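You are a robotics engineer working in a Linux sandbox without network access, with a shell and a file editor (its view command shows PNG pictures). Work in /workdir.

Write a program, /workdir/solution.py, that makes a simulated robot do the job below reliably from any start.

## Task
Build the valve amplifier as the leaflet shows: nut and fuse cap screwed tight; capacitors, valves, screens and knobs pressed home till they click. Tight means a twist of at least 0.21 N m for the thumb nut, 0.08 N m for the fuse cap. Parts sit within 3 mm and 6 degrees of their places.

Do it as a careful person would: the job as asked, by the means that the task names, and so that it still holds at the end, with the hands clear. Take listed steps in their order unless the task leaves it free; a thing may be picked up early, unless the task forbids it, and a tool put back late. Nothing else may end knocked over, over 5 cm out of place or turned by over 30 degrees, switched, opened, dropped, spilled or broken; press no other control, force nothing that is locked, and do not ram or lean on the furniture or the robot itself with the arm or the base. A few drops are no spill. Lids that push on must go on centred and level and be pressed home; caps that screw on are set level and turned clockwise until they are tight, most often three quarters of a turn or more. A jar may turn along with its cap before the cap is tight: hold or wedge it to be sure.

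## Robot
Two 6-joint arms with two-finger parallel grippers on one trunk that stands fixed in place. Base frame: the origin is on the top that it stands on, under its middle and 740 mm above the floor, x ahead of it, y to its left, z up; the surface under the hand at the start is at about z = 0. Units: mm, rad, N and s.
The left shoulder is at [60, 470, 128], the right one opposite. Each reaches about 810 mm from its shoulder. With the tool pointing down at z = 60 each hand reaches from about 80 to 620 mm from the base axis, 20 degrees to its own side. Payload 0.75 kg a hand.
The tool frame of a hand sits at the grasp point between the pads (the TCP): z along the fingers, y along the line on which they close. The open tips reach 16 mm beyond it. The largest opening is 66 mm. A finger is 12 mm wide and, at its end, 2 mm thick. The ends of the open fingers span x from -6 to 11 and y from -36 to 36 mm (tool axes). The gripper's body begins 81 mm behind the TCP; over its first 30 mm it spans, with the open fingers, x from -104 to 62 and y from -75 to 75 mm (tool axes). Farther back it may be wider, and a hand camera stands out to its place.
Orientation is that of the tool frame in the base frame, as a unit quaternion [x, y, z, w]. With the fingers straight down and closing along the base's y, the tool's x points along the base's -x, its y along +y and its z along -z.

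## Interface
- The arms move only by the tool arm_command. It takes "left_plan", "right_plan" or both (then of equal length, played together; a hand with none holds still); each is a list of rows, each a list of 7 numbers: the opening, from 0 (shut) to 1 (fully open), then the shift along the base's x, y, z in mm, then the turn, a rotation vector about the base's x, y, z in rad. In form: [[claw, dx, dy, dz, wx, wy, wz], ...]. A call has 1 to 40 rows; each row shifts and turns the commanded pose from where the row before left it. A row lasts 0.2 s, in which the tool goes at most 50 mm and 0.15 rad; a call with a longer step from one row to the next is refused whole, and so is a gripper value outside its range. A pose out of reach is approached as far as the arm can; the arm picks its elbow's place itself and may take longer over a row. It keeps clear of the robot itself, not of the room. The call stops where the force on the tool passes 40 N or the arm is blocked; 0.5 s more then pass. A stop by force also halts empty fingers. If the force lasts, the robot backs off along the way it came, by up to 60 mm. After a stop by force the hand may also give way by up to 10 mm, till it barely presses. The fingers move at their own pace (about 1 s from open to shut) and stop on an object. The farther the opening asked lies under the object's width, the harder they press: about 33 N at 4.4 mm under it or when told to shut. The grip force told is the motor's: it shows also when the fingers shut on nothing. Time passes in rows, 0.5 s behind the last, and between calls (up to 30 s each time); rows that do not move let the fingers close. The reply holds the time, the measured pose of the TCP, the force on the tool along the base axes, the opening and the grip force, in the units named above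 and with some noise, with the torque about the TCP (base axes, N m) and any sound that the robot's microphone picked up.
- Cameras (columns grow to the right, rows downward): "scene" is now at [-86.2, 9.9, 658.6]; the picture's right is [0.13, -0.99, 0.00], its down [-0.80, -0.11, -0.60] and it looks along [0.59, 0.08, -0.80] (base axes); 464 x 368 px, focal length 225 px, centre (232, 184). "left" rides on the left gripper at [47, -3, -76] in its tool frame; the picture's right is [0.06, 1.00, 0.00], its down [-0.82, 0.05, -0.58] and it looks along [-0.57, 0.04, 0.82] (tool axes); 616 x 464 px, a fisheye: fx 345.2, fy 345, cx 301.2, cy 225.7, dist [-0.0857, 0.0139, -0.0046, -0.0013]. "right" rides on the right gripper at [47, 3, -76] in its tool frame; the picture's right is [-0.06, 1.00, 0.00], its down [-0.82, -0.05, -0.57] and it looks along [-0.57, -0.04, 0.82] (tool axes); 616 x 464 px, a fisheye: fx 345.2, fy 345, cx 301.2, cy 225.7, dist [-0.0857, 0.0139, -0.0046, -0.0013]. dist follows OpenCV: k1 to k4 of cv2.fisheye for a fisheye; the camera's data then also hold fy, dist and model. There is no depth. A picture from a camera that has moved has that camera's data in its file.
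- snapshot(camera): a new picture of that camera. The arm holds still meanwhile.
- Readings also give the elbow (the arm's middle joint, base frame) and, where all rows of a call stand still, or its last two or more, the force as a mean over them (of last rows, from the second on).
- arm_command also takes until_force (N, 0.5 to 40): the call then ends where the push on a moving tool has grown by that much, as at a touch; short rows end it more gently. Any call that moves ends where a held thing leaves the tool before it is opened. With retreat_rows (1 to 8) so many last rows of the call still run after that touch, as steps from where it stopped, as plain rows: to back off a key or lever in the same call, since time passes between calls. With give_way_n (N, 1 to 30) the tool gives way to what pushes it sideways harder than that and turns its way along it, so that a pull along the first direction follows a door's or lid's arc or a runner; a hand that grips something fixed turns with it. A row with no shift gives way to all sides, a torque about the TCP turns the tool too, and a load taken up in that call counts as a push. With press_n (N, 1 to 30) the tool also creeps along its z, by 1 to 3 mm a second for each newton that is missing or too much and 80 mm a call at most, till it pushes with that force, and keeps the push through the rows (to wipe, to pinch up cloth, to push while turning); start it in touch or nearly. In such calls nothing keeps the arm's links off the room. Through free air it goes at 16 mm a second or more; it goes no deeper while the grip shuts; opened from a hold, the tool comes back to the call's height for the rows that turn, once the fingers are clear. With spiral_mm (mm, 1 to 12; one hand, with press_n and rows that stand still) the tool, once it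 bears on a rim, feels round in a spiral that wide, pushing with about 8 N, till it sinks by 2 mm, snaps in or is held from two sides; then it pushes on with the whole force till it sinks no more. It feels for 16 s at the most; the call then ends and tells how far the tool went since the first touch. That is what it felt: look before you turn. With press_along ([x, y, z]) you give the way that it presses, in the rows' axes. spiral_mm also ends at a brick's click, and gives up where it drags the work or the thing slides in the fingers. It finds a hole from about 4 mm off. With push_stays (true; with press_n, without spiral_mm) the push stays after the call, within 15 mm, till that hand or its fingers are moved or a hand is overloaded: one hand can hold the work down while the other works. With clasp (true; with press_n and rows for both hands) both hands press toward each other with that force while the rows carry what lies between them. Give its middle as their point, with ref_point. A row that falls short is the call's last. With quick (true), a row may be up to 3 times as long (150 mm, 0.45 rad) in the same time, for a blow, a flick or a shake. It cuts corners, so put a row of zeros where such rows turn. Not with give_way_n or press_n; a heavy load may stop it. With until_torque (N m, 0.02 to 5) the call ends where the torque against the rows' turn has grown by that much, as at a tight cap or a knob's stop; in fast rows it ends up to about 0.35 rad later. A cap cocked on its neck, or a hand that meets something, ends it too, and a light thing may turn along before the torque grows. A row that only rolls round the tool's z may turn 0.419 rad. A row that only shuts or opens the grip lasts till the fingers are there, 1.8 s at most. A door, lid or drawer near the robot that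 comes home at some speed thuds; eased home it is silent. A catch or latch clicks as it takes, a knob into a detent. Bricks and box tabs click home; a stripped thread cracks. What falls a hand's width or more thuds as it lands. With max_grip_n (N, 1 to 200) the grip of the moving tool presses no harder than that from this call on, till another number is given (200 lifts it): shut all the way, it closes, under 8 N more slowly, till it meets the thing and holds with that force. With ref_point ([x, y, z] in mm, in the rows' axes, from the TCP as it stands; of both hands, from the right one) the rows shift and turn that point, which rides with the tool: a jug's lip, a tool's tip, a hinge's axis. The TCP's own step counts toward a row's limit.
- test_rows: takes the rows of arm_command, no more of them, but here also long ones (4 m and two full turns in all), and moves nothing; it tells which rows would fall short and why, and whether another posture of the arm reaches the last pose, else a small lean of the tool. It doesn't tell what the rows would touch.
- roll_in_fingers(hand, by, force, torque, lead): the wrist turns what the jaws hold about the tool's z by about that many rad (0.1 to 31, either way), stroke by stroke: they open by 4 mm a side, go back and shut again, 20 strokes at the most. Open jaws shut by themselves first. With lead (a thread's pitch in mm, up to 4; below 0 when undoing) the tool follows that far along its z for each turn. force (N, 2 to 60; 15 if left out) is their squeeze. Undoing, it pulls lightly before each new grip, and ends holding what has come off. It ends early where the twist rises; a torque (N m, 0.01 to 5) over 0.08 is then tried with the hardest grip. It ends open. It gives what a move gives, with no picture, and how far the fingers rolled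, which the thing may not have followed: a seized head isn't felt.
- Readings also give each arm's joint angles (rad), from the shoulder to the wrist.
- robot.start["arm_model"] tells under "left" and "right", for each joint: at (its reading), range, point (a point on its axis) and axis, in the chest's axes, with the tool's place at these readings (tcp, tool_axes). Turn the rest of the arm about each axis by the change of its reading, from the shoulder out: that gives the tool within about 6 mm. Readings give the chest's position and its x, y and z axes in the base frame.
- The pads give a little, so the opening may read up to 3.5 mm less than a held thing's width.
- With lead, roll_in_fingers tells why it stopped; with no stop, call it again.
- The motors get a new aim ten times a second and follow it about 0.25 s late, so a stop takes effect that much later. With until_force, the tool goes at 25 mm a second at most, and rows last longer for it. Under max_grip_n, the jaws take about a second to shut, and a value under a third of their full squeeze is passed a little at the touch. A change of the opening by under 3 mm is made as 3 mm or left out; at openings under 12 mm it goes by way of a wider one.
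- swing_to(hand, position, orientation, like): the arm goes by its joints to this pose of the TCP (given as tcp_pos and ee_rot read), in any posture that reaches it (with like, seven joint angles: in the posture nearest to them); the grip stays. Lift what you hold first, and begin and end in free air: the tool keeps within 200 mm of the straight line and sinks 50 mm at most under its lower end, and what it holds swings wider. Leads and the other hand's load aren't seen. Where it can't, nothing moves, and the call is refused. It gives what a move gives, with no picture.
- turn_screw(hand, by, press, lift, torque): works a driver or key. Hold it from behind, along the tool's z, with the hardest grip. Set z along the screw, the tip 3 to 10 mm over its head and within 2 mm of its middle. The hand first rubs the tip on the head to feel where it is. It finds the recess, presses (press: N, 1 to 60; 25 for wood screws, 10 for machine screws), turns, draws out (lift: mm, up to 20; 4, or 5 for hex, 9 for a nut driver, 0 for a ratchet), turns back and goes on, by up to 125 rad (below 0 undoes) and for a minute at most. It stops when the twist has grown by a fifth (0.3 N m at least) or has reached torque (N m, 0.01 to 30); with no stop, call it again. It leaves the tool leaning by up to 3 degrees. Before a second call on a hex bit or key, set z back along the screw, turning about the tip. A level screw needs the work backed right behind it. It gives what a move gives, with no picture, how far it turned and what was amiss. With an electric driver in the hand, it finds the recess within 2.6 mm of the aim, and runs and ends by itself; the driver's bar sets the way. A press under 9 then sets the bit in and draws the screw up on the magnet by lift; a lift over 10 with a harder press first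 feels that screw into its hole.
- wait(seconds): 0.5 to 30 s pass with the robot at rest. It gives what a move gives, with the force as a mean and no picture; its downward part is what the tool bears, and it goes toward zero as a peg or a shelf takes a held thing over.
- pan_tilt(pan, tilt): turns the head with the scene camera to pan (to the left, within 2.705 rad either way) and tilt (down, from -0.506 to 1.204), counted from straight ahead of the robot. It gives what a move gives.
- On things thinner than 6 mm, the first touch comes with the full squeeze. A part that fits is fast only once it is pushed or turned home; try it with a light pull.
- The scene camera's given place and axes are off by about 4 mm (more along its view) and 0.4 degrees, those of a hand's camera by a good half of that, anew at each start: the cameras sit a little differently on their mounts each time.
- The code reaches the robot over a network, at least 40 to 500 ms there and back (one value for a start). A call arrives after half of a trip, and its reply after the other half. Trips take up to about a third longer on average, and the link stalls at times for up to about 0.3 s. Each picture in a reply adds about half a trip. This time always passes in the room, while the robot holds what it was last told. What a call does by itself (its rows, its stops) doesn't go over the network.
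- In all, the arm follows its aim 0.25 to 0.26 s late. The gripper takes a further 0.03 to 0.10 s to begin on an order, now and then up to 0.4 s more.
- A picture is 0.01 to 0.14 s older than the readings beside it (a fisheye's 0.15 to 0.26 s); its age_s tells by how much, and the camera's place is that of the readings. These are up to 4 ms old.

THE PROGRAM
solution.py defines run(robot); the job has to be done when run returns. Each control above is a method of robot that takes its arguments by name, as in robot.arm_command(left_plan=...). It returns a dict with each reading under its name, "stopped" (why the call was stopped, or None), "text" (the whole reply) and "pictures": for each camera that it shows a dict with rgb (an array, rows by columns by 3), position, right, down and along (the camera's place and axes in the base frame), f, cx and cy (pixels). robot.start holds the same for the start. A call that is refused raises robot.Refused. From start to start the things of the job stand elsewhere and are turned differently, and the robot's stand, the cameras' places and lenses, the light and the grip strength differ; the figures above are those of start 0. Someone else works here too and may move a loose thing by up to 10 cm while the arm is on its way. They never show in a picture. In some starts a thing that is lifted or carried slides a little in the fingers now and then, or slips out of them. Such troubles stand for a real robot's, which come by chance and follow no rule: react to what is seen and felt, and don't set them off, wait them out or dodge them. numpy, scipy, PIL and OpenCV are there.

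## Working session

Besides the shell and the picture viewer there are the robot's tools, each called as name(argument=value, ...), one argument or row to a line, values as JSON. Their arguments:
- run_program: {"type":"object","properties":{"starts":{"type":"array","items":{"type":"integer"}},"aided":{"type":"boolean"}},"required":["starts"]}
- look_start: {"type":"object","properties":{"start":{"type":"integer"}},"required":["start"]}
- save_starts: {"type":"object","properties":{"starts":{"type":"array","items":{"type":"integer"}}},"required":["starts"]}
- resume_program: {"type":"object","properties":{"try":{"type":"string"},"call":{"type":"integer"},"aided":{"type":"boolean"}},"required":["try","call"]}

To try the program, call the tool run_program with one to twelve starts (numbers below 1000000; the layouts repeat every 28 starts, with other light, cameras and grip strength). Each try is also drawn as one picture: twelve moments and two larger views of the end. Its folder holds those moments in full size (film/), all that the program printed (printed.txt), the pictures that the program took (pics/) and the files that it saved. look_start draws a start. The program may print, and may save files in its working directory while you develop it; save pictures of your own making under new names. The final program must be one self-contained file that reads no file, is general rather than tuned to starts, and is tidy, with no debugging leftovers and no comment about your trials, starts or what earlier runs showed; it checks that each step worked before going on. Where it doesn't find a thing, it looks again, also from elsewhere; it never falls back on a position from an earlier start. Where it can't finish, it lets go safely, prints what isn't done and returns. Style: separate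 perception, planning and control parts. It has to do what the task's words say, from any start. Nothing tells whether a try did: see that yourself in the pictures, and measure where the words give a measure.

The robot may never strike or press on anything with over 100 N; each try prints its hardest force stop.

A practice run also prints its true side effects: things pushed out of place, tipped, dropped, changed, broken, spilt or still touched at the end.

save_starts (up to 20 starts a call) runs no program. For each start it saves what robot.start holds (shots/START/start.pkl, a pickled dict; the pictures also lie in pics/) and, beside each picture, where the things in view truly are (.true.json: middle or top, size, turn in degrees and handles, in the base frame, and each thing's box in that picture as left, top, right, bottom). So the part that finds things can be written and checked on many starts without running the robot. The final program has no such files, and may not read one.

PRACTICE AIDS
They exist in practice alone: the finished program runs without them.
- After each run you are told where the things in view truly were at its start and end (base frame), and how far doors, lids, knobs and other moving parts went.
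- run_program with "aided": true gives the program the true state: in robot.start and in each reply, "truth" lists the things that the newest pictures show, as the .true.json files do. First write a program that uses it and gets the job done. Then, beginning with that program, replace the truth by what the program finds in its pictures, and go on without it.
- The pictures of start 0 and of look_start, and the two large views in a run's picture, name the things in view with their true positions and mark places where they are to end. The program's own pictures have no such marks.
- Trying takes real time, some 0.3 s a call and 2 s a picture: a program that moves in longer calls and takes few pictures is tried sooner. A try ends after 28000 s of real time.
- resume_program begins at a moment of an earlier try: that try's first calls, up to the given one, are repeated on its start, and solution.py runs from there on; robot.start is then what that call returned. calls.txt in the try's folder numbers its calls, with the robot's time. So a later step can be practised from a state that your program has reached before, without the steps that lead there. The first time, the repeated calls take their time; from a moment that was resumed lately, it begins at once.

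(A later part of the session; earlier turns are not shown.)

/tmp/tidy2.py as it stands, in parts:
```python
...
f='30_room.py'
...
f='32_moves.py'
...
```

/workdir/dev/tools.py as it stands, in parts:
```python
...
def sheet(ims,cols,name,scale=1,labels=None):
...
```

run_program(
  starts=[477,478,479,483,484,489,490,493,495,497,500,501],
)

```text
start 477: the program ran to its end; ended at 1897 s after 850 calls; force stops 0; side effects: none; picture: runs/045_start477/film.png
truly, at the start (base frame, mm): amplifier chassis middle [320.0, 61.0, 46.0], turned 10.0 degrees; ring transformer middle [298.0, 508.0, 15.0], turned 96.0 degrees; clamp disc middle [413.0, 263.0, 6.0], turned 0.0 degrees; fuse middle [288.0, -119.0, 20.0], turned -74.0 degrees; thumb nut middle [610.0, -238.0, 7.0], turned -95.0 degrees; blue capacitor middle [366.0, -101.0, 15.0], turned -103.0 degrees; blue capacitor middle [425.0, -223.0, 15.0], turned 45.0 degrees; red rectifier valve middle [442.0, -109.0, 13.0], turned 154.0 degrees; large black valve middle [409.0, 403.0, 16.0], turned 58.0 degrees; large black valve middle [266.0, 421.0, 16.0], turned 41.0 degrees; small green valve middle [141.0, 249.0, 10.0], turned -150.0 degrees; valve screen middle [245.0, -255.0, 15.0], turned 72.0 degrees; small green valve middle [438.0, -330.0, 10.0], turned -46.0 degrees; valve screen middle [548.0, 383.0, 15.0], turned 5.0 degrees; small green valve middle [321.0, 259.0, 10.0], turned 51.0 degrees; valve screen middle [530.0, -338.0, 15.0], turned 77.0 degrees
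truly, at the end (base frame, mm): amplifier chassis middle [320.0, 61.0, 46.0], turned 10.0 degrees; ring transformer middle [203.0, 102.0, 55.0], turned 23.0 degrees; clamp disc middle [204.0, 103.0, 75.0], turned -34.0 degrees; thumb nut middle [203.0, 102.0, 88.0], turned 50.0 degrees; blue capacitor middle [290.0, 119.0, 63.0], turned -48.0 degrees; blue capacitor middle [354.0, 130.0, 63.0], turned 27.0 degrees; red rectifier valve middle [189.0, 33.0, 71.0], turned -25.0 degrees; large black valve middle [399.0, 69.0, 80.0], turned -38.0 degrees; large black valve middle [454.0, 78.0, 80.0], turned -138.0 degrees; small green valve middle [242.0, 42.0, 63.0], turned -156.0 degrees; valve screen middle [242.0, 42.0, 66.0], turned 55.0 degrees; small green valve middle [345.0, 59.0, 63.0], turned -5.0 degrees; valve screen middle [293.0, 51.0, 66.0], turned 52.0 degrees; small green valve middle [293.0, 51.0, 63.0], turned -18.0 degrees; valve screen middle [345.0, 59.0, 66.0], turned 4.0 degrees; red knob middle [262.0, -16.0, 50.0], turned -112.0 degrees
The amplifier is built.

start 478: the program ran to its end; ended at 1968 s after 954 calls; force stops 0; side effects: none; picture: runs/045_start478/film.png
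truly, at the start (base frame, mm): amplifier chassis middle [296.0, 2.0, 46.0], turned -83.0 degrees; ring transformer middle [98.0, 308.0, 15.0], turned -132.0 degrees; clamp disc middle [218.0, 265.0, 6.0], turned -173.0 degrees; fuse middle [224.0, -241.0, 20.0], turned -85.0 degrees; thumb nut middle [435.0, -318.0, 7.0], turned 104.0 degrees; blue capacitor middle [428.0, -236.0, 15.0], turned 24.0 degrees; blue capacitor middle [276.0, -402.0, 15.0], turned -41.0 degrees; red rectifier valve middle [351.0, -270.0, 13.0], turned 119.0 degrees; large black valve middle [382.0, 226.0, 16.0], turned -6.0 degrees; large black valve middle [507.0, 326.0, 16.0], turned -33.0 degrees; small green valve middle [321.0, 411.0, 10.0], turned 141.0 degrees; valve screen middle [87.0, -189.0, 15.0], turned -27.0 degrees; small green valve middle [113.0, -256.0, 10.0], turned -57.0 degrees; valve screen middle [103.0, 26.0, 15.0], turned -146.0 degrees; small green valve middle [530.0, 253.0, 10.0], turned 91.0 degrees; valve screen middle [279.0, -327.0, 15.0], turned 76.0 degrees
truly, at the end (base frame, mm): amplifier chassis middle [296.0, 2.0, 46.0], turned -83.0 degrees; ring transformer middle [343.0, 116.0, 55.0], turned -79.0 degrees; clamp disc middle [343.0, 116.0, 75.0], turned 178.0 degrees; thumb nut middle [343.0, 116.0, 88.0], turned 146.0 degrees; blue capacitor middle [356.0, 29.0, 63.0], turned 34.0 degrees; blue capacitor middle [363.0, -36.0, 63.0], turned -9.0 degrees; red rectifier valve middle [274.0, 134.0, 71.0], turned -28.0 degrees; large black valve middle [300.0, -77.0, 80.0], turned 62.0 degrees; large black valve middle [306.0, -133.0, 80.0], turned 31.0 degrees; valve screen middle [281.0, 80.0, 66.0], turned -44.0 degrees; small green valve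 middle [287.0, 29.0, 63.0], turned 171.0 degrees; valve screen middle [287.0, 29.0, 66.0], turned 17.0 degrees; small green valve middle [281.0, 80.0, 63.0], turned -136.0 degrees; valve screen middle [293.0, -23.0, 66.0], turned 58.0 degrees; red knob middle [222.0, 63.0, 50.0], turned 38.0 degrees; blue knob middle [231.0, -6.0, 50.0], turned -18.0 degrees
The amplifier is built.

start 479: the program ran to its end; ended at 1907 s after 920 calls; force stops 0; side effects: none; picture: runs/045_start479/film.png
truly, at the start (base frame, mm): amplifier chassis middle [298.0, 0.0, 46.0], turned -90.0 degrees; ring transformer middle [601.0, 290.0, 15.0], turned -89.0 degrees; clamp disc middle [177.0, 319.0, 6.0], turned 179.0 degrees; fuse middle [269.0, -200.0, 20.0], turned -89.0 degrees; thumb nut middle [458.0, -307.0, 7.0], turned 173.0 degrees; blue capacitor middle [354.0, -230.0, 15.0], turned 114.0 degrees; blue capacitor middle [249.0, -267.0, 15.0], turned 4.0 degrees; red rectifier valve middle [463.0, -242.0, 13.0], turned -7.0 degrees; large black valve middle [346.0, 301.0, 16.0], turned -23.0 degrees; large black valve middle [56.0, 128.0, 16.0], turned -122.0 degrees; small green valve middle [435.0, 64.0, 10.0], turned -115.0 degrees; valve screen middle [361.0, -336.0, 15.0], turned -95.0 degrees; small green valve middle [83.0, -202.0, 10.0], turned -115.0 degrees; valve screen middle [466.0, 408.0, 15.0], turned -60.0 degrees; small green valve middle [269.0, 390.0, 10.0], turned -142.0 degrees; valve screen middle [272.0, -365.0, 15.0], turned -125.0 degrees
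truly, at the end (base frame, mm): amplifier chassis middle [298.0, 0.0, 46.0], turned -90.0 degrees; ring transformer middle [358.0, 108.0, 55.0], turned 75.0 degrees; clamp disc middle [359.0, 108.0, 75.0], turned 155.0 degrees; thumb nut middle [358.0, 108.0, 88.0], turned 123.0 degrees; blue capacitor middle [360.0, 20.0, 63.0], turned -56.0 degrees; blue capacitor middle [360.0, -45.0, 63.0], turned -30.0 degrees; red rectifier valve middle [292.0, 134.0, 71.0], turned -137.0 degrees; large black valve middle [292.0, -135.0, 80.0], turned 56.0 degrees; large black valve middle [292.0, -79.0, 80.0], turned 39.0 degrees; small green valve middle [292.0, 80.0, 63.0], turned 83.0 degrees; valve screen middle [292.0, 80.0, 66.0], turned -135.0 degrees; small green valve middle [292.0, 28.0, 63.0], turned 146.0 degrees; valve screen middle [292.0, 28.0, 66.0], turned -75.0 degrees; valve screen middle [292.0, -24.0, 66.0], turned -12.0 degrees; red knob middle [232.0, 70.0, 50.0], turned -88.0 degrees; blue knob middle [232.0, 0.0, 50.0], turned -147.0 degrees
The amplifier is built.

start 483: the program ran to its end; ended at 1997 s after 947 calls; force stops 0; side effects: none; picture: runs/045_start483/film.png
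truly, at the start (base frame, mm): amplifier chassis middle [269.0, 96.0, 46.0], turned -177.0 degrees; ring transformer middle [162.0, 289.0, 15.0], turned 5.0 degrees; clamp disc middle [607.0, 351.0, 6.0], turned 113.0 degrees; fuse middle [237.0, -79.0, 20.0], turned -104.0 degrees; thumb nut middle [398.0, -95.0, 7.0], turned -96.0 degrees; blue capacitor middle [391.0, -179.0, 15.0], turned 39.0 degrees; blue capacitor middle [335.0, -86.0, 15.0], turned -102.0 degrees; red rectifier valve middle [638.0, -228.0, 13.0], turned 16.0 degrees; large black valve middle [509.0, 459.0, 16.0], turned -121.0 degrees; large black valve middle [292.0, 381.0, 16.0], turned 154.0 degrees; small green valve middle [413.0, 257.0, 10.0], turned 11.0 degrees; valve screen middle [117.0, -289.0, 15.0], turned 64.0 degrees; small green valve middle [543.0, -188.0, 10.0], turned -90.0 degrees; valve screen middle [528.0, 364.0, 15.0], turned 109.0 degrees; small green valve middle [347.0, 291.0, 10.0], turned -147.0 degrees; valve screen middle [293.0, -340.0, 15.0], turned 143.0 degrees
truly, at the end (base frame, mm): amplifier chassis middle [270.0, 96.0, 46.0], turned -177.0 degrees; ring transformer middle [381.0, 43.0, 55.0], turned -90.0 degrees; clamp disc middle [381.0, 42.0, 75.0], turned -58.0 degrees; thumb nut middle [381.0, 42.0, 88.0], turned 60.0 degrees; blue capacitor middle [228.0, 32.0, 63.0], turned 52.0 degrees; blue capacitor middle [293.0, 35.0, 63.0], turned -19.0 degrees; red rectifier valve middle [403.0, 109.0, 71.0], turned -43.0 degrees; large black valve middle [134.0, 95.0, 80.0], turned -42.0 degrees; large black valve middle [190.0, 98.0, 80.0], turned -162.0 degrees; valve screen middle [349.0, 107.0, 66.0], turned -1.0 degrees; valve screen middle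 [297.0, 104.0, 66.0], turned 21.0 degrees; valve screen middle [245.0, 101.0, 66.0], turned -32.0 degrees; red knob middle [336.0, 166.0, 50.0], turned -98.0 degrees; blue knob middle [266.0, 162.0, 50.0], turned -19.0 degrees; yellow knob middle [196.0, 158.0, 50.0], turned -57.0 degrees; fuse cap middle [155.0, 28.0, 64.0], turned -162.0 degrees
The amplifier is built.

start 484: the program ran to its end; ended at 2004 s after 982 calls; force stops 0; side effects: none; picture: runs/045_start484/film.png
truly, at the start (base frame, mm): amplifier chassis middle [348.0, 50.0, 46.0], turned -90.0 degrees; ring transformer middle [406.0, 318.0, 15.0], turned -49.0 degrees; clamp disc middle [128.0, 179.0, 6.0], turned -34.0 degrees; fuse middle [267.0, -154.0, 20.0], turned -57.0 degrees; thumb nut middle [475.0, -302.0, 7.0], turned -67.0 degrees; blue capacitor middle [181.0, -155.0, 15.0], turned -72.0 degrees; blue capacitor middle [87.0, -185.0, 15.0], turned -97.0 degrees; red rectifier valve middle [459.0, -180.0, 13.0], turned -172.0 degrees; large black valve middle [307.0, 306.0, 16.0], turned -96.0 degrees; large black valve middle [397.0, 428.0, 16.0], turned 69.0 degrees; small green valve middle [236.0, 476.0, 10.0], turned -170.0 degrees; valve screen middle [205.0, -46.0, 15.0], turned -69.0 degrees; small green valve middle [220.0, -284.0, 10.0], turned -126.0 degrees; valve screen middle [219.0, 397.0, 15.0], turned -125.0 degrees; small green valve middle [481.0, 214.0, 10.0], turned 113.0 degrees; valve screen middle [554.0, -244.0, 15.0], turned -145.0 degrees
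truly, at the end (base frame, mm): amplifier chassis middle [348.0, 50.0, 46.0], turned -90.0 degrees; ring transformer middle [408.0, 158.0, 55.0], turned -94.0 degrees; clamp disc middle [409.0, 158.0, 75.0], turned -28.0 degrees; thumb nut middle [408.0, 158.0, 88.0], turned -121.0 degrees; blue capacitor middle [410.0, 70.0, 63.0], turned -59.0 degrees; blue capacitor middle [410.0, 5.0, 63.0], turned -27.0 degrees; red rectifier valve middle [342.0, 184.0, 71.0], turned 12.0 degrees; large black valve middle [342.0, -29.0, 80.0], turned 45.0 degrees; large black valve middle [342.0, -85.0, 80.0], turned 8.0 degrees; valve screen middle [342.0, 130.0, 66.0], turned -36.0 degrees; valve screen middle [342.0, 78.0, 66.0], turned -138.0 degrees; small green valve middle [342.0, 130.0, 63.0], turned 2.0 degrees; valve screen middle [342.0, 26.0, 66.0], turned -62.0 degrees; red knob middle [282.0, 120.0, 50.0], turned -173.0 degrees; blue knob middle [282.0, 50.0, 50.0], turned -150.0 degrees; yellow knob middle [282.0, -20.0, 50.0], turned 72.0 degrees
The amplifier is built.

start 489: the program ran to its end; ended at 2298 s after 951 calls; force stops 1, the hardest at 42 N; side effects: none; picture: runs/045_start489/film.png
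truly, at the start (base frame, mm): amplifier chassis middle [341.0, 41.0, 46.0], turned -94.0 degrees; ring transformer middle [246.0, 513.0, 15.0], turned -157.0 degrees; clamp disc middle [129.0, 244.0, 6.0], turned -84.0 degrees; fuse middle [308.0, -169.0, 20.0], turned -87.0 degrees; thumb nut middle [552.0, -332.0, 7.0], turned -135.0 degrees; blue capacitor middle [281.0, -241.0, 15.0], turned 127.0 degrees; blue capacitor middle [140.0, 26.0, 15.0], turned -38.0 degrees; red rectifier valve middle [371.0, -214.0, 13.0], turned 89.0 degrees; large black valve middle [367.0, 345.0, 16.0], turned 69.0 degrees; large black valve middle [574.0, 426.0, 16.0], turned 142.0 degrees; small green valve middle [267.0, 277.0, 10.0], turned -171.0 degrees; valve screen middle [117.0, -230.0, 15.0], turned 177.0 degrees; small green valve middle [536.0, -243.0, 10.0], turned -53.0 degrees; valve screen middle [150.0, 120.0, 15.0], turned 47.0 degrees; small green valve middle [440.0, 252.0, 10.0], turned 158.0 degrees; valve screen middle [449.0, -173.0, 15.0], turned -179.0 degrees
truly, at the end (base frame, mm): amplifier chassis middle [341.0, 41.0, 46.0], turned -94.0 degrees; ring transformer middle [408.0, 145.0, 55.0], turned 94.0 degrees; clamp disc middle [409.0, 144.0, 75.0], turned -89.0 degrees; thumb nut middle [408.0, 145.0, 88.0], turned -116.0 degrees; blue capacitor middle [400.0, -8.0, 63.0], turned -26.0 degrees; blue capacitor middle [404.0, 57.0, 63.0], turned -103.0 degrees; red rectifier valve middle [344.0, 175.0, 71.0], turned -31.0 degrees; large black valve middle [330.0, -37.0, 80.0], turned 132.0 degrees; large black valve middle [326.0, -93.0, 80.0], turned 57.0 degrees; valve screen middle [340.0, 121.0, 66.0], turned -34.0 degrees; valve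 screen middle [337.0, 70.0, 66.0], turned -69.0 degrees; valve screen middle [333.0, 18.0, 66.0], turned -10.0 degrees; red knob middle [280.0, 116.0, 50.0], turned 51.0 degrees; blue knob middle [275.0, 46.0, 50.0], turned 58.0 degrees; yellow knob middle [270.0, -24.0, 50.0], turned -30.0 degrees; fuse cap middle [395.0, -81.0, 64.0], turned -114.0 degrees
The amplifier is built.

start 490: the program ran to its end; ended at 620 s after 268 calls; force stops 0; side effects: none; picture: runs/045_start490/film.png
truly, at the start (base frame, mm): amplifier chassis middle [348.0, 50.0, 46.0], turned -90.0 degrees; ring transformer middle [364.0, 343.0, 15.0], turned -96.0 degrees; clamp disc middle [169.0, 210.0, 6.0], turned 141.0 degrees; fuse middle [390.0, -196.0, 20.0], turned -90.0 degrees; thumb nut middle [335.0, -237.0, 7.0], turned 111.0 degrees; blue capacitor middle [259.0, -216.0, 15.0], turned 16.0 degrees; blue capacitor middle [580.0, -233.0, 15.0], turned -8.0 degrees; red rectifier valve middle [206.0, -119.0, 13.0], turned -105.0 degrees; large black valve middle [256.0, 467.0, 16.0], turned 168.0 degrees; large black valve middle [357.0, 512.0, 16.0], turned 33.0 degrees; small green valve middle [324.0, 266.0, 10.0], turned 135.0 degrees; valve screen middle [164.0, 56.0, 15.0], turned 141.0 degrees; small green valve middle [316.0, -311.0, 10.0], turned -69.0 degrees; valve screen middle [447.0, 434.0, 15.0], turned 177.0 degrees; small green valve middle [397.0, 255.0, 10.0], turned -17.0 degrees; valve screen middle [389.0, -289.0, 15.0], turned -81.0 degrees
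truly, at the end (base frame, mm): amplifier chassis middle [348.0, 50.0, 46.0], turned -90.0 degrees; ring transformer middle [408.0, 158.0, 55.0], turned -142.0 degrees; clamp disc middle [408.0, 157.0, 76.0], turned 140.0 degrees; fuse middle [390.0, -196.0, 20.0], turned -90.0 degrees; thumb nut middle [176.0, 221.0, 7.0], turned 143.0 degrees; blue capacitor middle [259.0, -216.0, 15.0], turned 16.0 degrees; blue capacitor middle [580.0, -233.0, 15.0], turned -8.0 degrees; red rectifier valve middle [206.0, -119.0, 13.0], turned -105.0 degrees; large black valve middle [256.0, 467.0, 16.0], turned 168.0 degrees; large black valve middle [357.0, 512.0, 16.0], turned 33.0 degrees; small green valve middle [324.0, 266.0, 10.0], turned 135.0 degrees; valve screen middle [164.0, 56.0, 15.0], turned 141.0 degrees; small green valve middle [316.0, -311.0, 10.0], turned -69.0 degrees; valve screen middle [447.0, 434.0, 15.0], turned 177.0 degrees; small green valve middle [397.0, 255.0, 10.0], turned -17.0 degrees; valve screen middle [389.0, -289.0, 15.0], turned -81.0 degrees
Stopped, since the thumb nut does not get to its place. Not done: thumb nut, fuse, fuse cap, C1, C2, V2, V3, V4, screen V2, screen V3, screen V4, V1, V5, V6, GAIN, TONE, LEVEL.

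start 493: the program ran to its end; ended at 2021 s after 988 calls; force stops 0; side effects: none; picture: runs/045_start493/film.png
truly, at the start (base frame, mm): amplifier chassis middle [389.0, 43.0, 46.0], turned -91.0 degrees; ring transformer middle [213.0, 464.0, 15.0], turned 112.0 degrees; clamp disc middle [304.0, 304.0, 6.0], turned 27.0 degrees; fuse middle [322.0, -165.0, 20.0], turned -90.0 degrees; thumb nut middle [102.0, -317.0, 7.0], turned 147.0 degrees; blue capacitor middle [176.0, -160.0, 15.0], turned 174.0 degrees; blue capacitor middle [413.0, -367.0, 15.0], turned -54.0 degrees; red rectifier valve middle [270.0, -330.0, 13.0], turned -87.0 degrees; large black valve middle [533.0, 313.0, 16.0], turned -20.0 degrees; large black valve middle [130.0, 327.0, 16.0], turned 6.0 degrees; small green valve middle [150.0, 136.0, 10.0], turned -19.0 degrees; valve screen middle [140.0, 42.0, 15.0], turned 58.0 degrees; small green valve middle [269.0, -168.0, 10.0], turned -116.0 degrees; valve screen middle [433.0, 330.0, 15.0], turned 131.0 degrees; small green valve middle [552.0, 443.0, 10.0], turned 99.0 degrees; valve screen middle [294.0, -261.0, 15.0], turned -169.0 degrees
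truly, at the end (base frame, mm): amplifier chassis middle [389.0, 43.0, 46.0], turned -91.0 degrees; ring transformer middle [450.0, 150.0, 55.0], turned -23.0 degrees; clamp disc middle [450.0, 151.0, 75.0], turned -4.0 degrees; thumb nut middle [450.0, 150.0, 88.0], turned 149.0 degrees; blue capacitor middle [451.0, 62.0, 63.0], turned 29.0 degrees; blue capacitor middle [450.0, -3.0, 63.0], turned -51.0 degrees; red rectifier valve middle [385.0, 177.0, 71.0], turned -30.0 degrees; large black valve middle [382.0, -36.0, 80.0], turned 30.0 degrees; large black valve middle [381.0, -92.0, 80.0], turned 60.0 degrees; small green valve middle [384.0, 123.0, 63.0], turned -74.0 degrees; valve screen middle [384.0, 123.0, 66.0], turned -144.0 degrees; valve screen middle [383.0, 71.0, 66.0], turned 21.0 degrees; valve screen middle [382.0, 19.0, 66.0], turned -9.0 degrees; red knob middle [324.0, 114.0, 50.0], turned -20.0 degrees; blue knob middle [323.0, 44.0, 50.0], turned 16.0 degrees; yellow knob middle [322.0, -26.0, 50.0], turned -40.0 degrees
The amplifier is built.

start 495: the program ran to its end; ended at 2175 s after 1074 calls; force stops 0; side effects: none; picture: runs/045_start495/film.png
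truly, at the start (base frame, mm): amplifier chassis middle [195.0, 196.0, 46.0], turned 0.0 degrees; ring transformer middle [310.0, 610.0, 15.0], turned 12.0 degrees; clamp disc middle [506.0, 530.0, 6.0], turned 101.0 degrees; fuse middle [307.0, 41.0, 20.0], turned -80.0 degrees; thumb nut middle [350.0, -86.0, 7.0], turned 32.0 degrees; blue capacitor middle [475.0, 234.0, 15.0], turned 58.0 degrees; blue capacitor middle [455.0, -27.0, 15.0], turned 12.0 degrees; red rectifier valve middle [553.0, -98.0, 13.0], turned 120.0 degrees; large black valve middle [359.0, 462.0, 16.0], turned -65.0 degrees; large black valve middle [445.0, 303.0, 16.0], turned 20.0 degrees; small green valve middle [290.0, 458.0, 10.0], turned -123.0 degrees; valve screen middle [370.0, -189.0, 15.0], turned 75.0 degrees; small green valve middle [459.0, 96.0, 10.0], turned 75.0 degrees; valve screen middle [503.0, 445.0, 15.0], turned 47.0 degrees; small green valve middle [419.0, 579.0, 10.0], turned -54.0 degrees; valve screen middle [232.0, 31.0, 15.0], turned -145.0 degrees
truly, at the end (base frame, mm): amplifier chassis middle [195.0, 196.0, 46.0], turned 0.0 degrees; ring transformer middle [88.0, 257.0, 55.0], turned -100.0 degrees; clamp disc middle [88.0, 256.0, 75.0], turned 10.0 degrees; thumb nut middle [88.0, 257.0, 88.0], turned -13.0 degrees; blue capacitor middle [176.0, 258.0, 63.0], turned 36.0 degrees; blue capacitor middle [241.0, 258.0, 63.0], turned 58.0 degrees; red rectifier valve middle [61.0, 191.0, 71.0], turned -106.0 degrees; large black valve middle [330.0, 189.0, 80.0], turned -139.0 degrees; large black valve middle [274.0, 189.0, 80.0], turned -133.0 degrees; valve screen middle [115.0, 191.0, 66.0], turned 0.0 degrees; small green valve middle [167.0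, 190.0, 63.0], turned -85.0 degrees; valve screen middle [167.0, 190.0, 66.0], turned -36.0 degrees; valve screen middle [219.0, 190.0, 66.0], turned 45.0 degrees; red knob middle [125.0, 131.0, 50.0], turned -55.0 degrees; blue knob middle [195.0, 130.0, 50.0], turned 33.0 degrees; yellow knob middle [265.0, 130.0, 50.0], turned -86.0 degrees
The amplifier is built.

start 497: the program ran to its end; ended at 986 s after 410 calls; force stops 0; side effects: none; picture: runs/045_start497/film.png
truly, at the start (base frame, mm): amplifier chassis middle [297.0, -12.0, 46.0], turned -89.0 degrees; ring transformer middle [378.0, 218.0, 15.0], turned -110.0 degrees; clamp disc middle [173.0, 327.0, 6.0], turned 19.0 degrees; fuse middle [214.0, -226.0, 20.0], turned -93.0 degrees; thumb nut middle [409.0, -281.0, 7.0], turned 2.0 degrees; blue capacitor middle [293.0, -386.0, 15.0], turned -112.0 degrees; blue capacitor middle [419.0, -345.0, 15.0], turned 26.0 degrees; red rectifier valve middle [104.0, -170.0, 13.0], turned -134.0 degrees; large black valve middle [355.0, 333.0, 16.0], turned 92.0 degrees; large black valve middle [281.0, 251.0, 16.0], turned 143.0 degrees; small green valve middle [299.0, 424.0, 10.0], turned 132.0 degrees; valve screen middle [177.0, -279.0, 15.0], turned 13.0 degrees; small green valve middle [108.0, 32.0, 10.0], turned -46.0 degrees; valve screen middle [479.0, 406.0, 15.0], turned 75.0 degrees; small green valve middle [530.0, 255.0, 10.0], turned 6.0 degrees; valve screen middle [520.0, -329.0, 15.0], turned -13.0 degrees
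truly, at the end (base frame, mm): amplifier chassis middle [297.0, -12.0, 46.0], turned -89.0 degrees; ring transformer middle [355.0, 97.0, 55.0], turned -140.0 degrees; clamp disc middle [355.0, 97.0, 75.0], turned -24.0 degrees; thumb nut middle [354.0, 97.0, 88.0], turned -89.0 degrees; blue capacitor middle [293.0, -386.0, 15.0], turned -112.0 degrees; blue capacitor middle [393.0, -263.0, 23.0], turned -73.0 degrees; red rectifier valve middle [104.0, -170.0, 13.0], turned -134.0 degrees; large black valve middle [355.0, 333.0, 16.0], turned 92.0 degrees; large black valve middle [281.0, 251.0, 16.0], turned 143.0 degrees; small green valve middle [299.0, 424.0, 10.0], turned 132.0 degrees; valve screen middle [177.0, -279.0, 15.0], turned 13.0 degrees; small green valve middle [108.0, 32.0, 10.0], turned -46.0 degrees; valve screen middle [479.0, 406.0, 15.0], turned 75.0 degrees; small green valve middle [530.0, 255.0, 10.0], turned 6.0 degrees; valve screen middle [520.0, -329.0, 15.0], turned -13.0 degrees; red knob middle [129.0, -60.0, 10.0], turned 1.0 degrees
Stopped, since the capacitor is not in the fingers. Not done: C1, C2, V2, V3, V4, screen V2, screen V3, screen V4, V1, V5, V6, GAIN, TONE, LEVEL.

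start 500: the program ran to its end; ended at 1937 s after 881 calls; force stops 1, the hardest at 44 N; side effects: none; picture: runs/045_start500/film.png
truly, at the start (base frame, mm): amplifier chassis middle [226.0, 167.0, 46.0], turned 7.0 degrees; ring transformer middle [394.0, 464.0, 15.0], turned -121.0 degrees; clamp disc middle [335.0, 336.0, 6.0], turned -68.0 degrees; fuse middle [224.0, -132.0, 20.0], turned -106.0 degrees; thumb nut middle [369.0, -216.0, 7.0], turned 90.0 degrees; blue capacitor middle [149.0, -5.0, 15.0], turned 66.0 degrees; blue capacitor middle [416.0, -56.0, 15.0], turned 61.0 degrees; red rectifier valve middle [259.0, -16.0, 13.0], turned 56.0 degrees; large black valve middle [265.0, 328.0, 16.0], turned -86.0 degrees; large black valve middle [310.0, 525.0, 16.0], turned 113.0 degrees; small green valve middle [314.0, 424.0, 10.0], turned -169.0 degrees; valve screen middle [333.0, -6.0, 15.0], turned 151.0 degrees; small green valve middle [135.0, -136.0, 10.0], turned -154.0 degrees; valve screen middle [580.0, 373.0, 15.0], turned -165.0 degrees; small green valve middle [517.0, 407.0, 10.0], turned 103.0 degrees; valve screen middle [97.0, -259.0, 15.0], turned -89.0 degrees
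truly, at the end (base frame, mm): amplifier chassis middle [226.0, 167.0, 46.0], turned 7.0 degrees; ring transformer middle [112.0, 213.0, 55.0], turned 164.0 degrees; clamp disc middle [111.0, 214.0, 75.0], turned -120.0 degrees; thumb nut middle [112.0, 214.0, 88.0], turned 80.0 degrees; blue capacitor middle [199.0, 226.0, 63.0], turned -22.0 degrees; blue capacitor middle [263.0, 234.0, 63.0], turned 38.0 degrees; red rectifier valve middle [94.0, 145.0, 71.0], turned 1.0 degrees; large black valve middle [305.0, 170.0, 80.0], turned -30.0 degrees; large black valve middle [361.0, 177.0, 80.0], turned -128.0 degrees; valve screen middle [147.0, 152.0, 66.0], turned -87.0 degrees; valve screen middle [199.0, 158.0, 66.0], turned -13.0 degrees; small green valve middle [250.0, 164.0, 63.0], turned -98.0 degrees; valve screen middle [250.0, 164.0, 66.0], turned -76.0 degrees; red knob middle [164.0, 93.0, 50.0], turned 164.0 degrees; blue knob middle [234.0, 101.0, 50.0], turned 154.0 degrees; yellow knob middle [303.0, 110.0, 50.0], turned 17.0 degrees
The amplifier is built.

start 501: the program ran to its end; ended at 2078 s after 905 calls; force stops 0; side effects: none; picture: runs/045_start501/film.png
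truly, at the start (base frame, mm): amplifier chassis middle [327.0, 293.0, 46.0], turned 96.0 degrees; ring transformer middle [412.0, 578.0, 15.0], turned -98.0 degrees; clamp disc middle [326.0, 723.0, 6.0], turned -9.0 degrees; fuse middle [304.0, 92.0, 20.0], turned -88.0 degrees; thumb nut middle [444.0, -155.0, 7.0], turned -12.0 degrees; blue capacitor middle [557.0, -62.0, 15.0], turned -166.0 degrees; blue capacitor middle [307.0, 30.0, 15.0], turned 137.0 degrees; red rectifier valve middle [294.0, -61.0, 13.0], turned -170.0 degrees; large black valve middle [520.0, 581.0, 16.0], turned -27.0 degrees; large black valve middle [177.0, 563.0, 16.0], turned 6.0 degrees; small green valve middle [482.0, 306.0, 10.0], turned 137.0 degrees; valve screen middle [512.0, 12.0, 15.0], turned -12.0 degrees; small green valve middle [244.0, 34.0, 10.0], turned -6.0 degrees; valve screen middle [677.0, 612.0, 15.0], turned 149.0 degrees; small green valve middle [586.0, 677.0, 10.0], turned -47.0 degrees; valve screen middle [469.0, -71.0, 15.0], turned -87.0 degrees
truly, at the end (base frame, mm): amplifier chassis middle [327.0, 293.0, 46.0], turned 96.0 degrees; ring transformer middle [279.0, 179.0, 55.0], turned -133.0 degrees; clamp disc middle [279.0, 180.0, 75.0], turned -78.0 degrees; thumb nut middle [279.0, 179.0, 88.0], turned 34.0 degrees; blue capacitor middle [261.0, 331.0, 63.0], turned -111.0 degrees; blue capacitor middle [268.0, 267.0, 63.0], turned -161.0 degrees; red rectifier valve middle [347.0, 160.0, 71.0], turned -11.0 degrees; large black valve middle [319.0, 428.0, 80.0], turned -56.0 degrees; large black valve middle [325.0, 372.0, 80.0], turned -33.0 degrees; valve screen middle [342.0, 214.0, 66.0], turned -159.0 degrees; valve screen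 middle [336.0, 266.0, 66.0], turned -98.0 degrees; valve screen middle [331.0, 318.0, 66.0], turned -136.0 degrees; red knob middle [400.0, 230.0, 50.0], turned -159.0 degrees; blue knob middle [393.0, 300.0, 50.0], turned -132.0 degrees; yellow knob middle [385.0, 370.0, 50.0], turned 135.0 degrees; fuse cap middle [253.0, 404.0, 64.0], turned 114.0 degrees
The amplifier is built.
```

```bash
cd /workdir/dev; for d in ../runs/045_start*; do echo $d $(stat -c %y $d/printed.txt | cut -c12-19) $(stat -c %y $d/pics/$(ls $d/pics | head -1) | cut -c12-19); done; grep -n "collar\|way_round" src/*.py | cut -c1-190; sed -n '/def inspect/,/def search/p' src/50_scout.py; sed -n '/^def collar_shows/,/^$/p' src/*.py
cat > t155.py <<'E'
import glob,numpy as np,cv2
from tools import sheet
for s,lo in ((490,95),(497,255)):
    fs=[f for f in sorted(glob.glob(f'/workdir/runs/045_start{s}/pics/*.png'),key=lambda f:int(f.split('/')[-1].split('_')[0])) if int(f.split('/')[-1].split('_')[0])>=lo]
    print(s,[f.split('/')[-1][:-4] for f in fs]);fs=fs[:30] if s==490 else fs[-30:]
    sheet([cv2.resize(cv2.imread(f)[...,::-1],(616,464)) for f in fs],6,'f%d'%s,scale=.52,labels=[f.split('/')[-1][:-4] for f in fs])
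E
python3 t155.py
```

```text
../runs/045_start477 02:30:38 00:00:00
../runs/045_start478 02:32:25 00:00:00
../runs/045_start479 02:30:29 00:00:00
../runs/045_start483 02:32:19 00:00:00
../runs/045_start484 02:32:08 00:00:00
../runs/045_start489 02:38:01 00:00:00
../runs/045_start490 01:58:03 00:00:00
../runs/045_start493 02:33:22 00:00:00
../runs/045_start495 02:39:01 00:00:00
../runs/045_start497 02:09:01 00:00:00
../runs/045_start500 02:32:55 00:00:00
../runs/045_start501 02:34:16 00:00:00
src/06_parts.py:134:    way_round: float = 0.0
src/06_parts.py:186:        return Part(self.kind, head, -self.axis, self.fit, self.view, -self.way_round)
src/26_parts.py:169:def way_round_by_ends(picture, tube):
src/26_parts.py:237:        seen.way_round = way_round_by_ends(picture, seen) * (seen.fit > 0.2)
src/26_parts.py:239:        seen.way_round = 5 * seen.way_round * max(seen.fit, 0)
src/26_parts.py:247:        seen.way_round = 4 * (collar_shows(picture, seen) - collar_shows(picture, seen.reversed()))
src/26_parts.py:249:        seen.way_round = 2 * seen.way_round + min(part.way_round, 1) * (part.state == LYING)
src/26_parts.py:250:        return seen if seen.way_round >= 0 else seen.reversed()
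src/26_parts.py:267:    way_round = [f.way_round for f in fits] @ (np.ones(len(fits)) if find.kind in TUBES else weights)
src/26_parts.py:268:    part = Part(find.kind, middle - axis * find.kind.height / 2, axis, fit, 1.0, way_round)
src/26_parts.py:269:    return part if way_round >= 0 else part.reversed()
src/27_edges.py:97:def collar_shows(picture, nut):
src/27_edges.py:98:    """How clearly the collar at a resting nut's foot shows where this pose has it; a hidden one counts as faint."""
src/27_edges.py:101:    collar = points[:, 2] < 3.5
src/27_edges.py:103:    agreement = (seen * edge_directions(picture, frame, points, along)).sum(1)[collar]
src/27_edges.py:104:    return float(agreement.mean()) if collar.sum() > 5 else 0.06
src/50_scout.py:136:            note('look', part.kind.name, seen.state, 'fit', float(seen.fit), 'view', seen.view, 'way', float(part.way_round), float(seen.way_round), 'moved', seen.middle 
src/50_scout.py:140:                if len(pictures) > 1 if part.astray else part.state != LYING or part.way_round > 0.35:
src/60_handling.py:95:        left = Part(stop.kind, np.r_[self.part.foot[:2], stop.foot[2]], stop.axis, way_round=1.0)
    def inspect(self, part, move):
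        """Looks at a part from close by, if need be from several sides, and books it as it is seen."""
        hand, pictures, found = self.rig.use(move.side), [], False
        hand.claw = 1.0
        while len(pictures) < 2 + found:
            tool = lookout(self.room, hand.side, part, move.take.tool, [picture.eye for picture in pictures])
            if tool is None:
                raise Trouble(f"the {hand.side} hand gets no view of the {part.kind.name}")
            hand.travel(hand.arm.solve(tool), rest=3)
            pictures.append(hand.look())
            seen = (fit_fallen(pictures, self.room, part.kind, part.middle, 12) if part.astray
                    else seen_close(pictures[-1], part))
            note('look', part.kind.name, seen.state, 'fit', float(seen.fit), 'view', seen.view, 'way', float(part.way_round), float(seen.way_round), 'moved', seen.middle - part.middle, 'turn', math.degrees(math.acos(np.clip(seen.axis @ part.axis, -1, 1))))
            if seen.fit > 0.17:
                self.room.parts[self.room.parts.index(part)] = seen
                part, found = seen, True
                if len(pictures) > 1 if part.astray else part.state != LYING or part.way_round > 0.35:
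                    break
        if not found:
            self.room.parts.remove(part)
            self.search(payload(part).kind, part.middle, self.NEAR)
            raise Trouble(f"the {part.kind.name} is not where it was")
        return part

    def chassis_seen(self, picture, held, doubt):
        """The chassis frame as a hand's camera sees it past the part in the fingers, or None.

        The chassis may have slid on the table by about so many mm.
        """
        side, joints, _ = picture.taken
        guess = inverse(self.model.chassis) @ picture.place
        parts = (*self.room.parts, *self.room.seated, held)
        blocked = picture.behind([row for part in parts for row in part.cylinders()])
        covered, spread = ["BOLT"] * bool(self.room.filled), np.array([2.0] * 3 + [0.008] * 3)
        for slid in (False, True):
            start = slide_chassis(picture, guess, doubt) if slid else guess
            camera, information, share = track_chassis(picture, start, blocked, covered, spread)
            note('track', float(share), 'shift', (picture.place @ inverse(camera) @ inverse(self.model.chassis) @ np.r_[held.foot, 1])[:3] - held.foot)
            if share > (0.45 if slid else 0.6):
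                self.model.new_chassis_place(picture.place @ inverse(camera))
                self.model.add(side, joints, camera, information)
                self.rig.place(picture)
                return picture.place @ inverse(camera)
        return None

    def find_chassis_again(self, hand, kind, held):
        """Looks for the chassis from further off, with a part held in the fingers."""
        views = self.views[hand.side]
        views.refresh(hand.load)
        for doubt in (16, 45, 45):
            index = views.for_calibration(hand.posture)
            if index is not None:
                picture = self.view(hand, index)
                if self.chassis_seen(picture, Part.at(kind, hand.tool @ held), doubt) is not None:
                    return
        raise Trouble("the chassis is not where it was")
def collar_shows(picture, nut):
    """How clearly the collar at a resting nut's foot shows where this pose has it; a hidden one counts as faint."""
    frame = fit_edges(picture, NUT, nut.frame, np.diag([1.5, 1.5, 0, 0, 0, 0.12])[[0, 1, 5]], nut.middle)
    points, along = outline(NUT, carry(inverse(frame), picture.eye))
    collar = points[:, 2] < 3.5
    seen = sample(edge_field(picture, 1.0), picture.project(carry(frame, points)))
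    agreement = (seen * edge_directions(picture, frame, points, along)).sum(1)[collar]
    return float(agreement.mean()) if collar.sum() > 5 else 0.06

490 ['100_left', '111_right', '128_left', '138_left', '141_left', '143_left', '145_left', '147_left', '161_left', '163_left', '165_left', '168_left', '182_left', '197_left', '212_left', '226_left', '240_left', '254_left', '268_left', '281_left', '295_left']
497 ['261_right', '264_left', '280_right', '290_right', '296_right', '302_right', '312_right', '321_right', '328_right', '340_right', '355_right', '369_right', '379_right', '393_right', '402_right', '418_right', '430_right', '441_right', '450_right']
```

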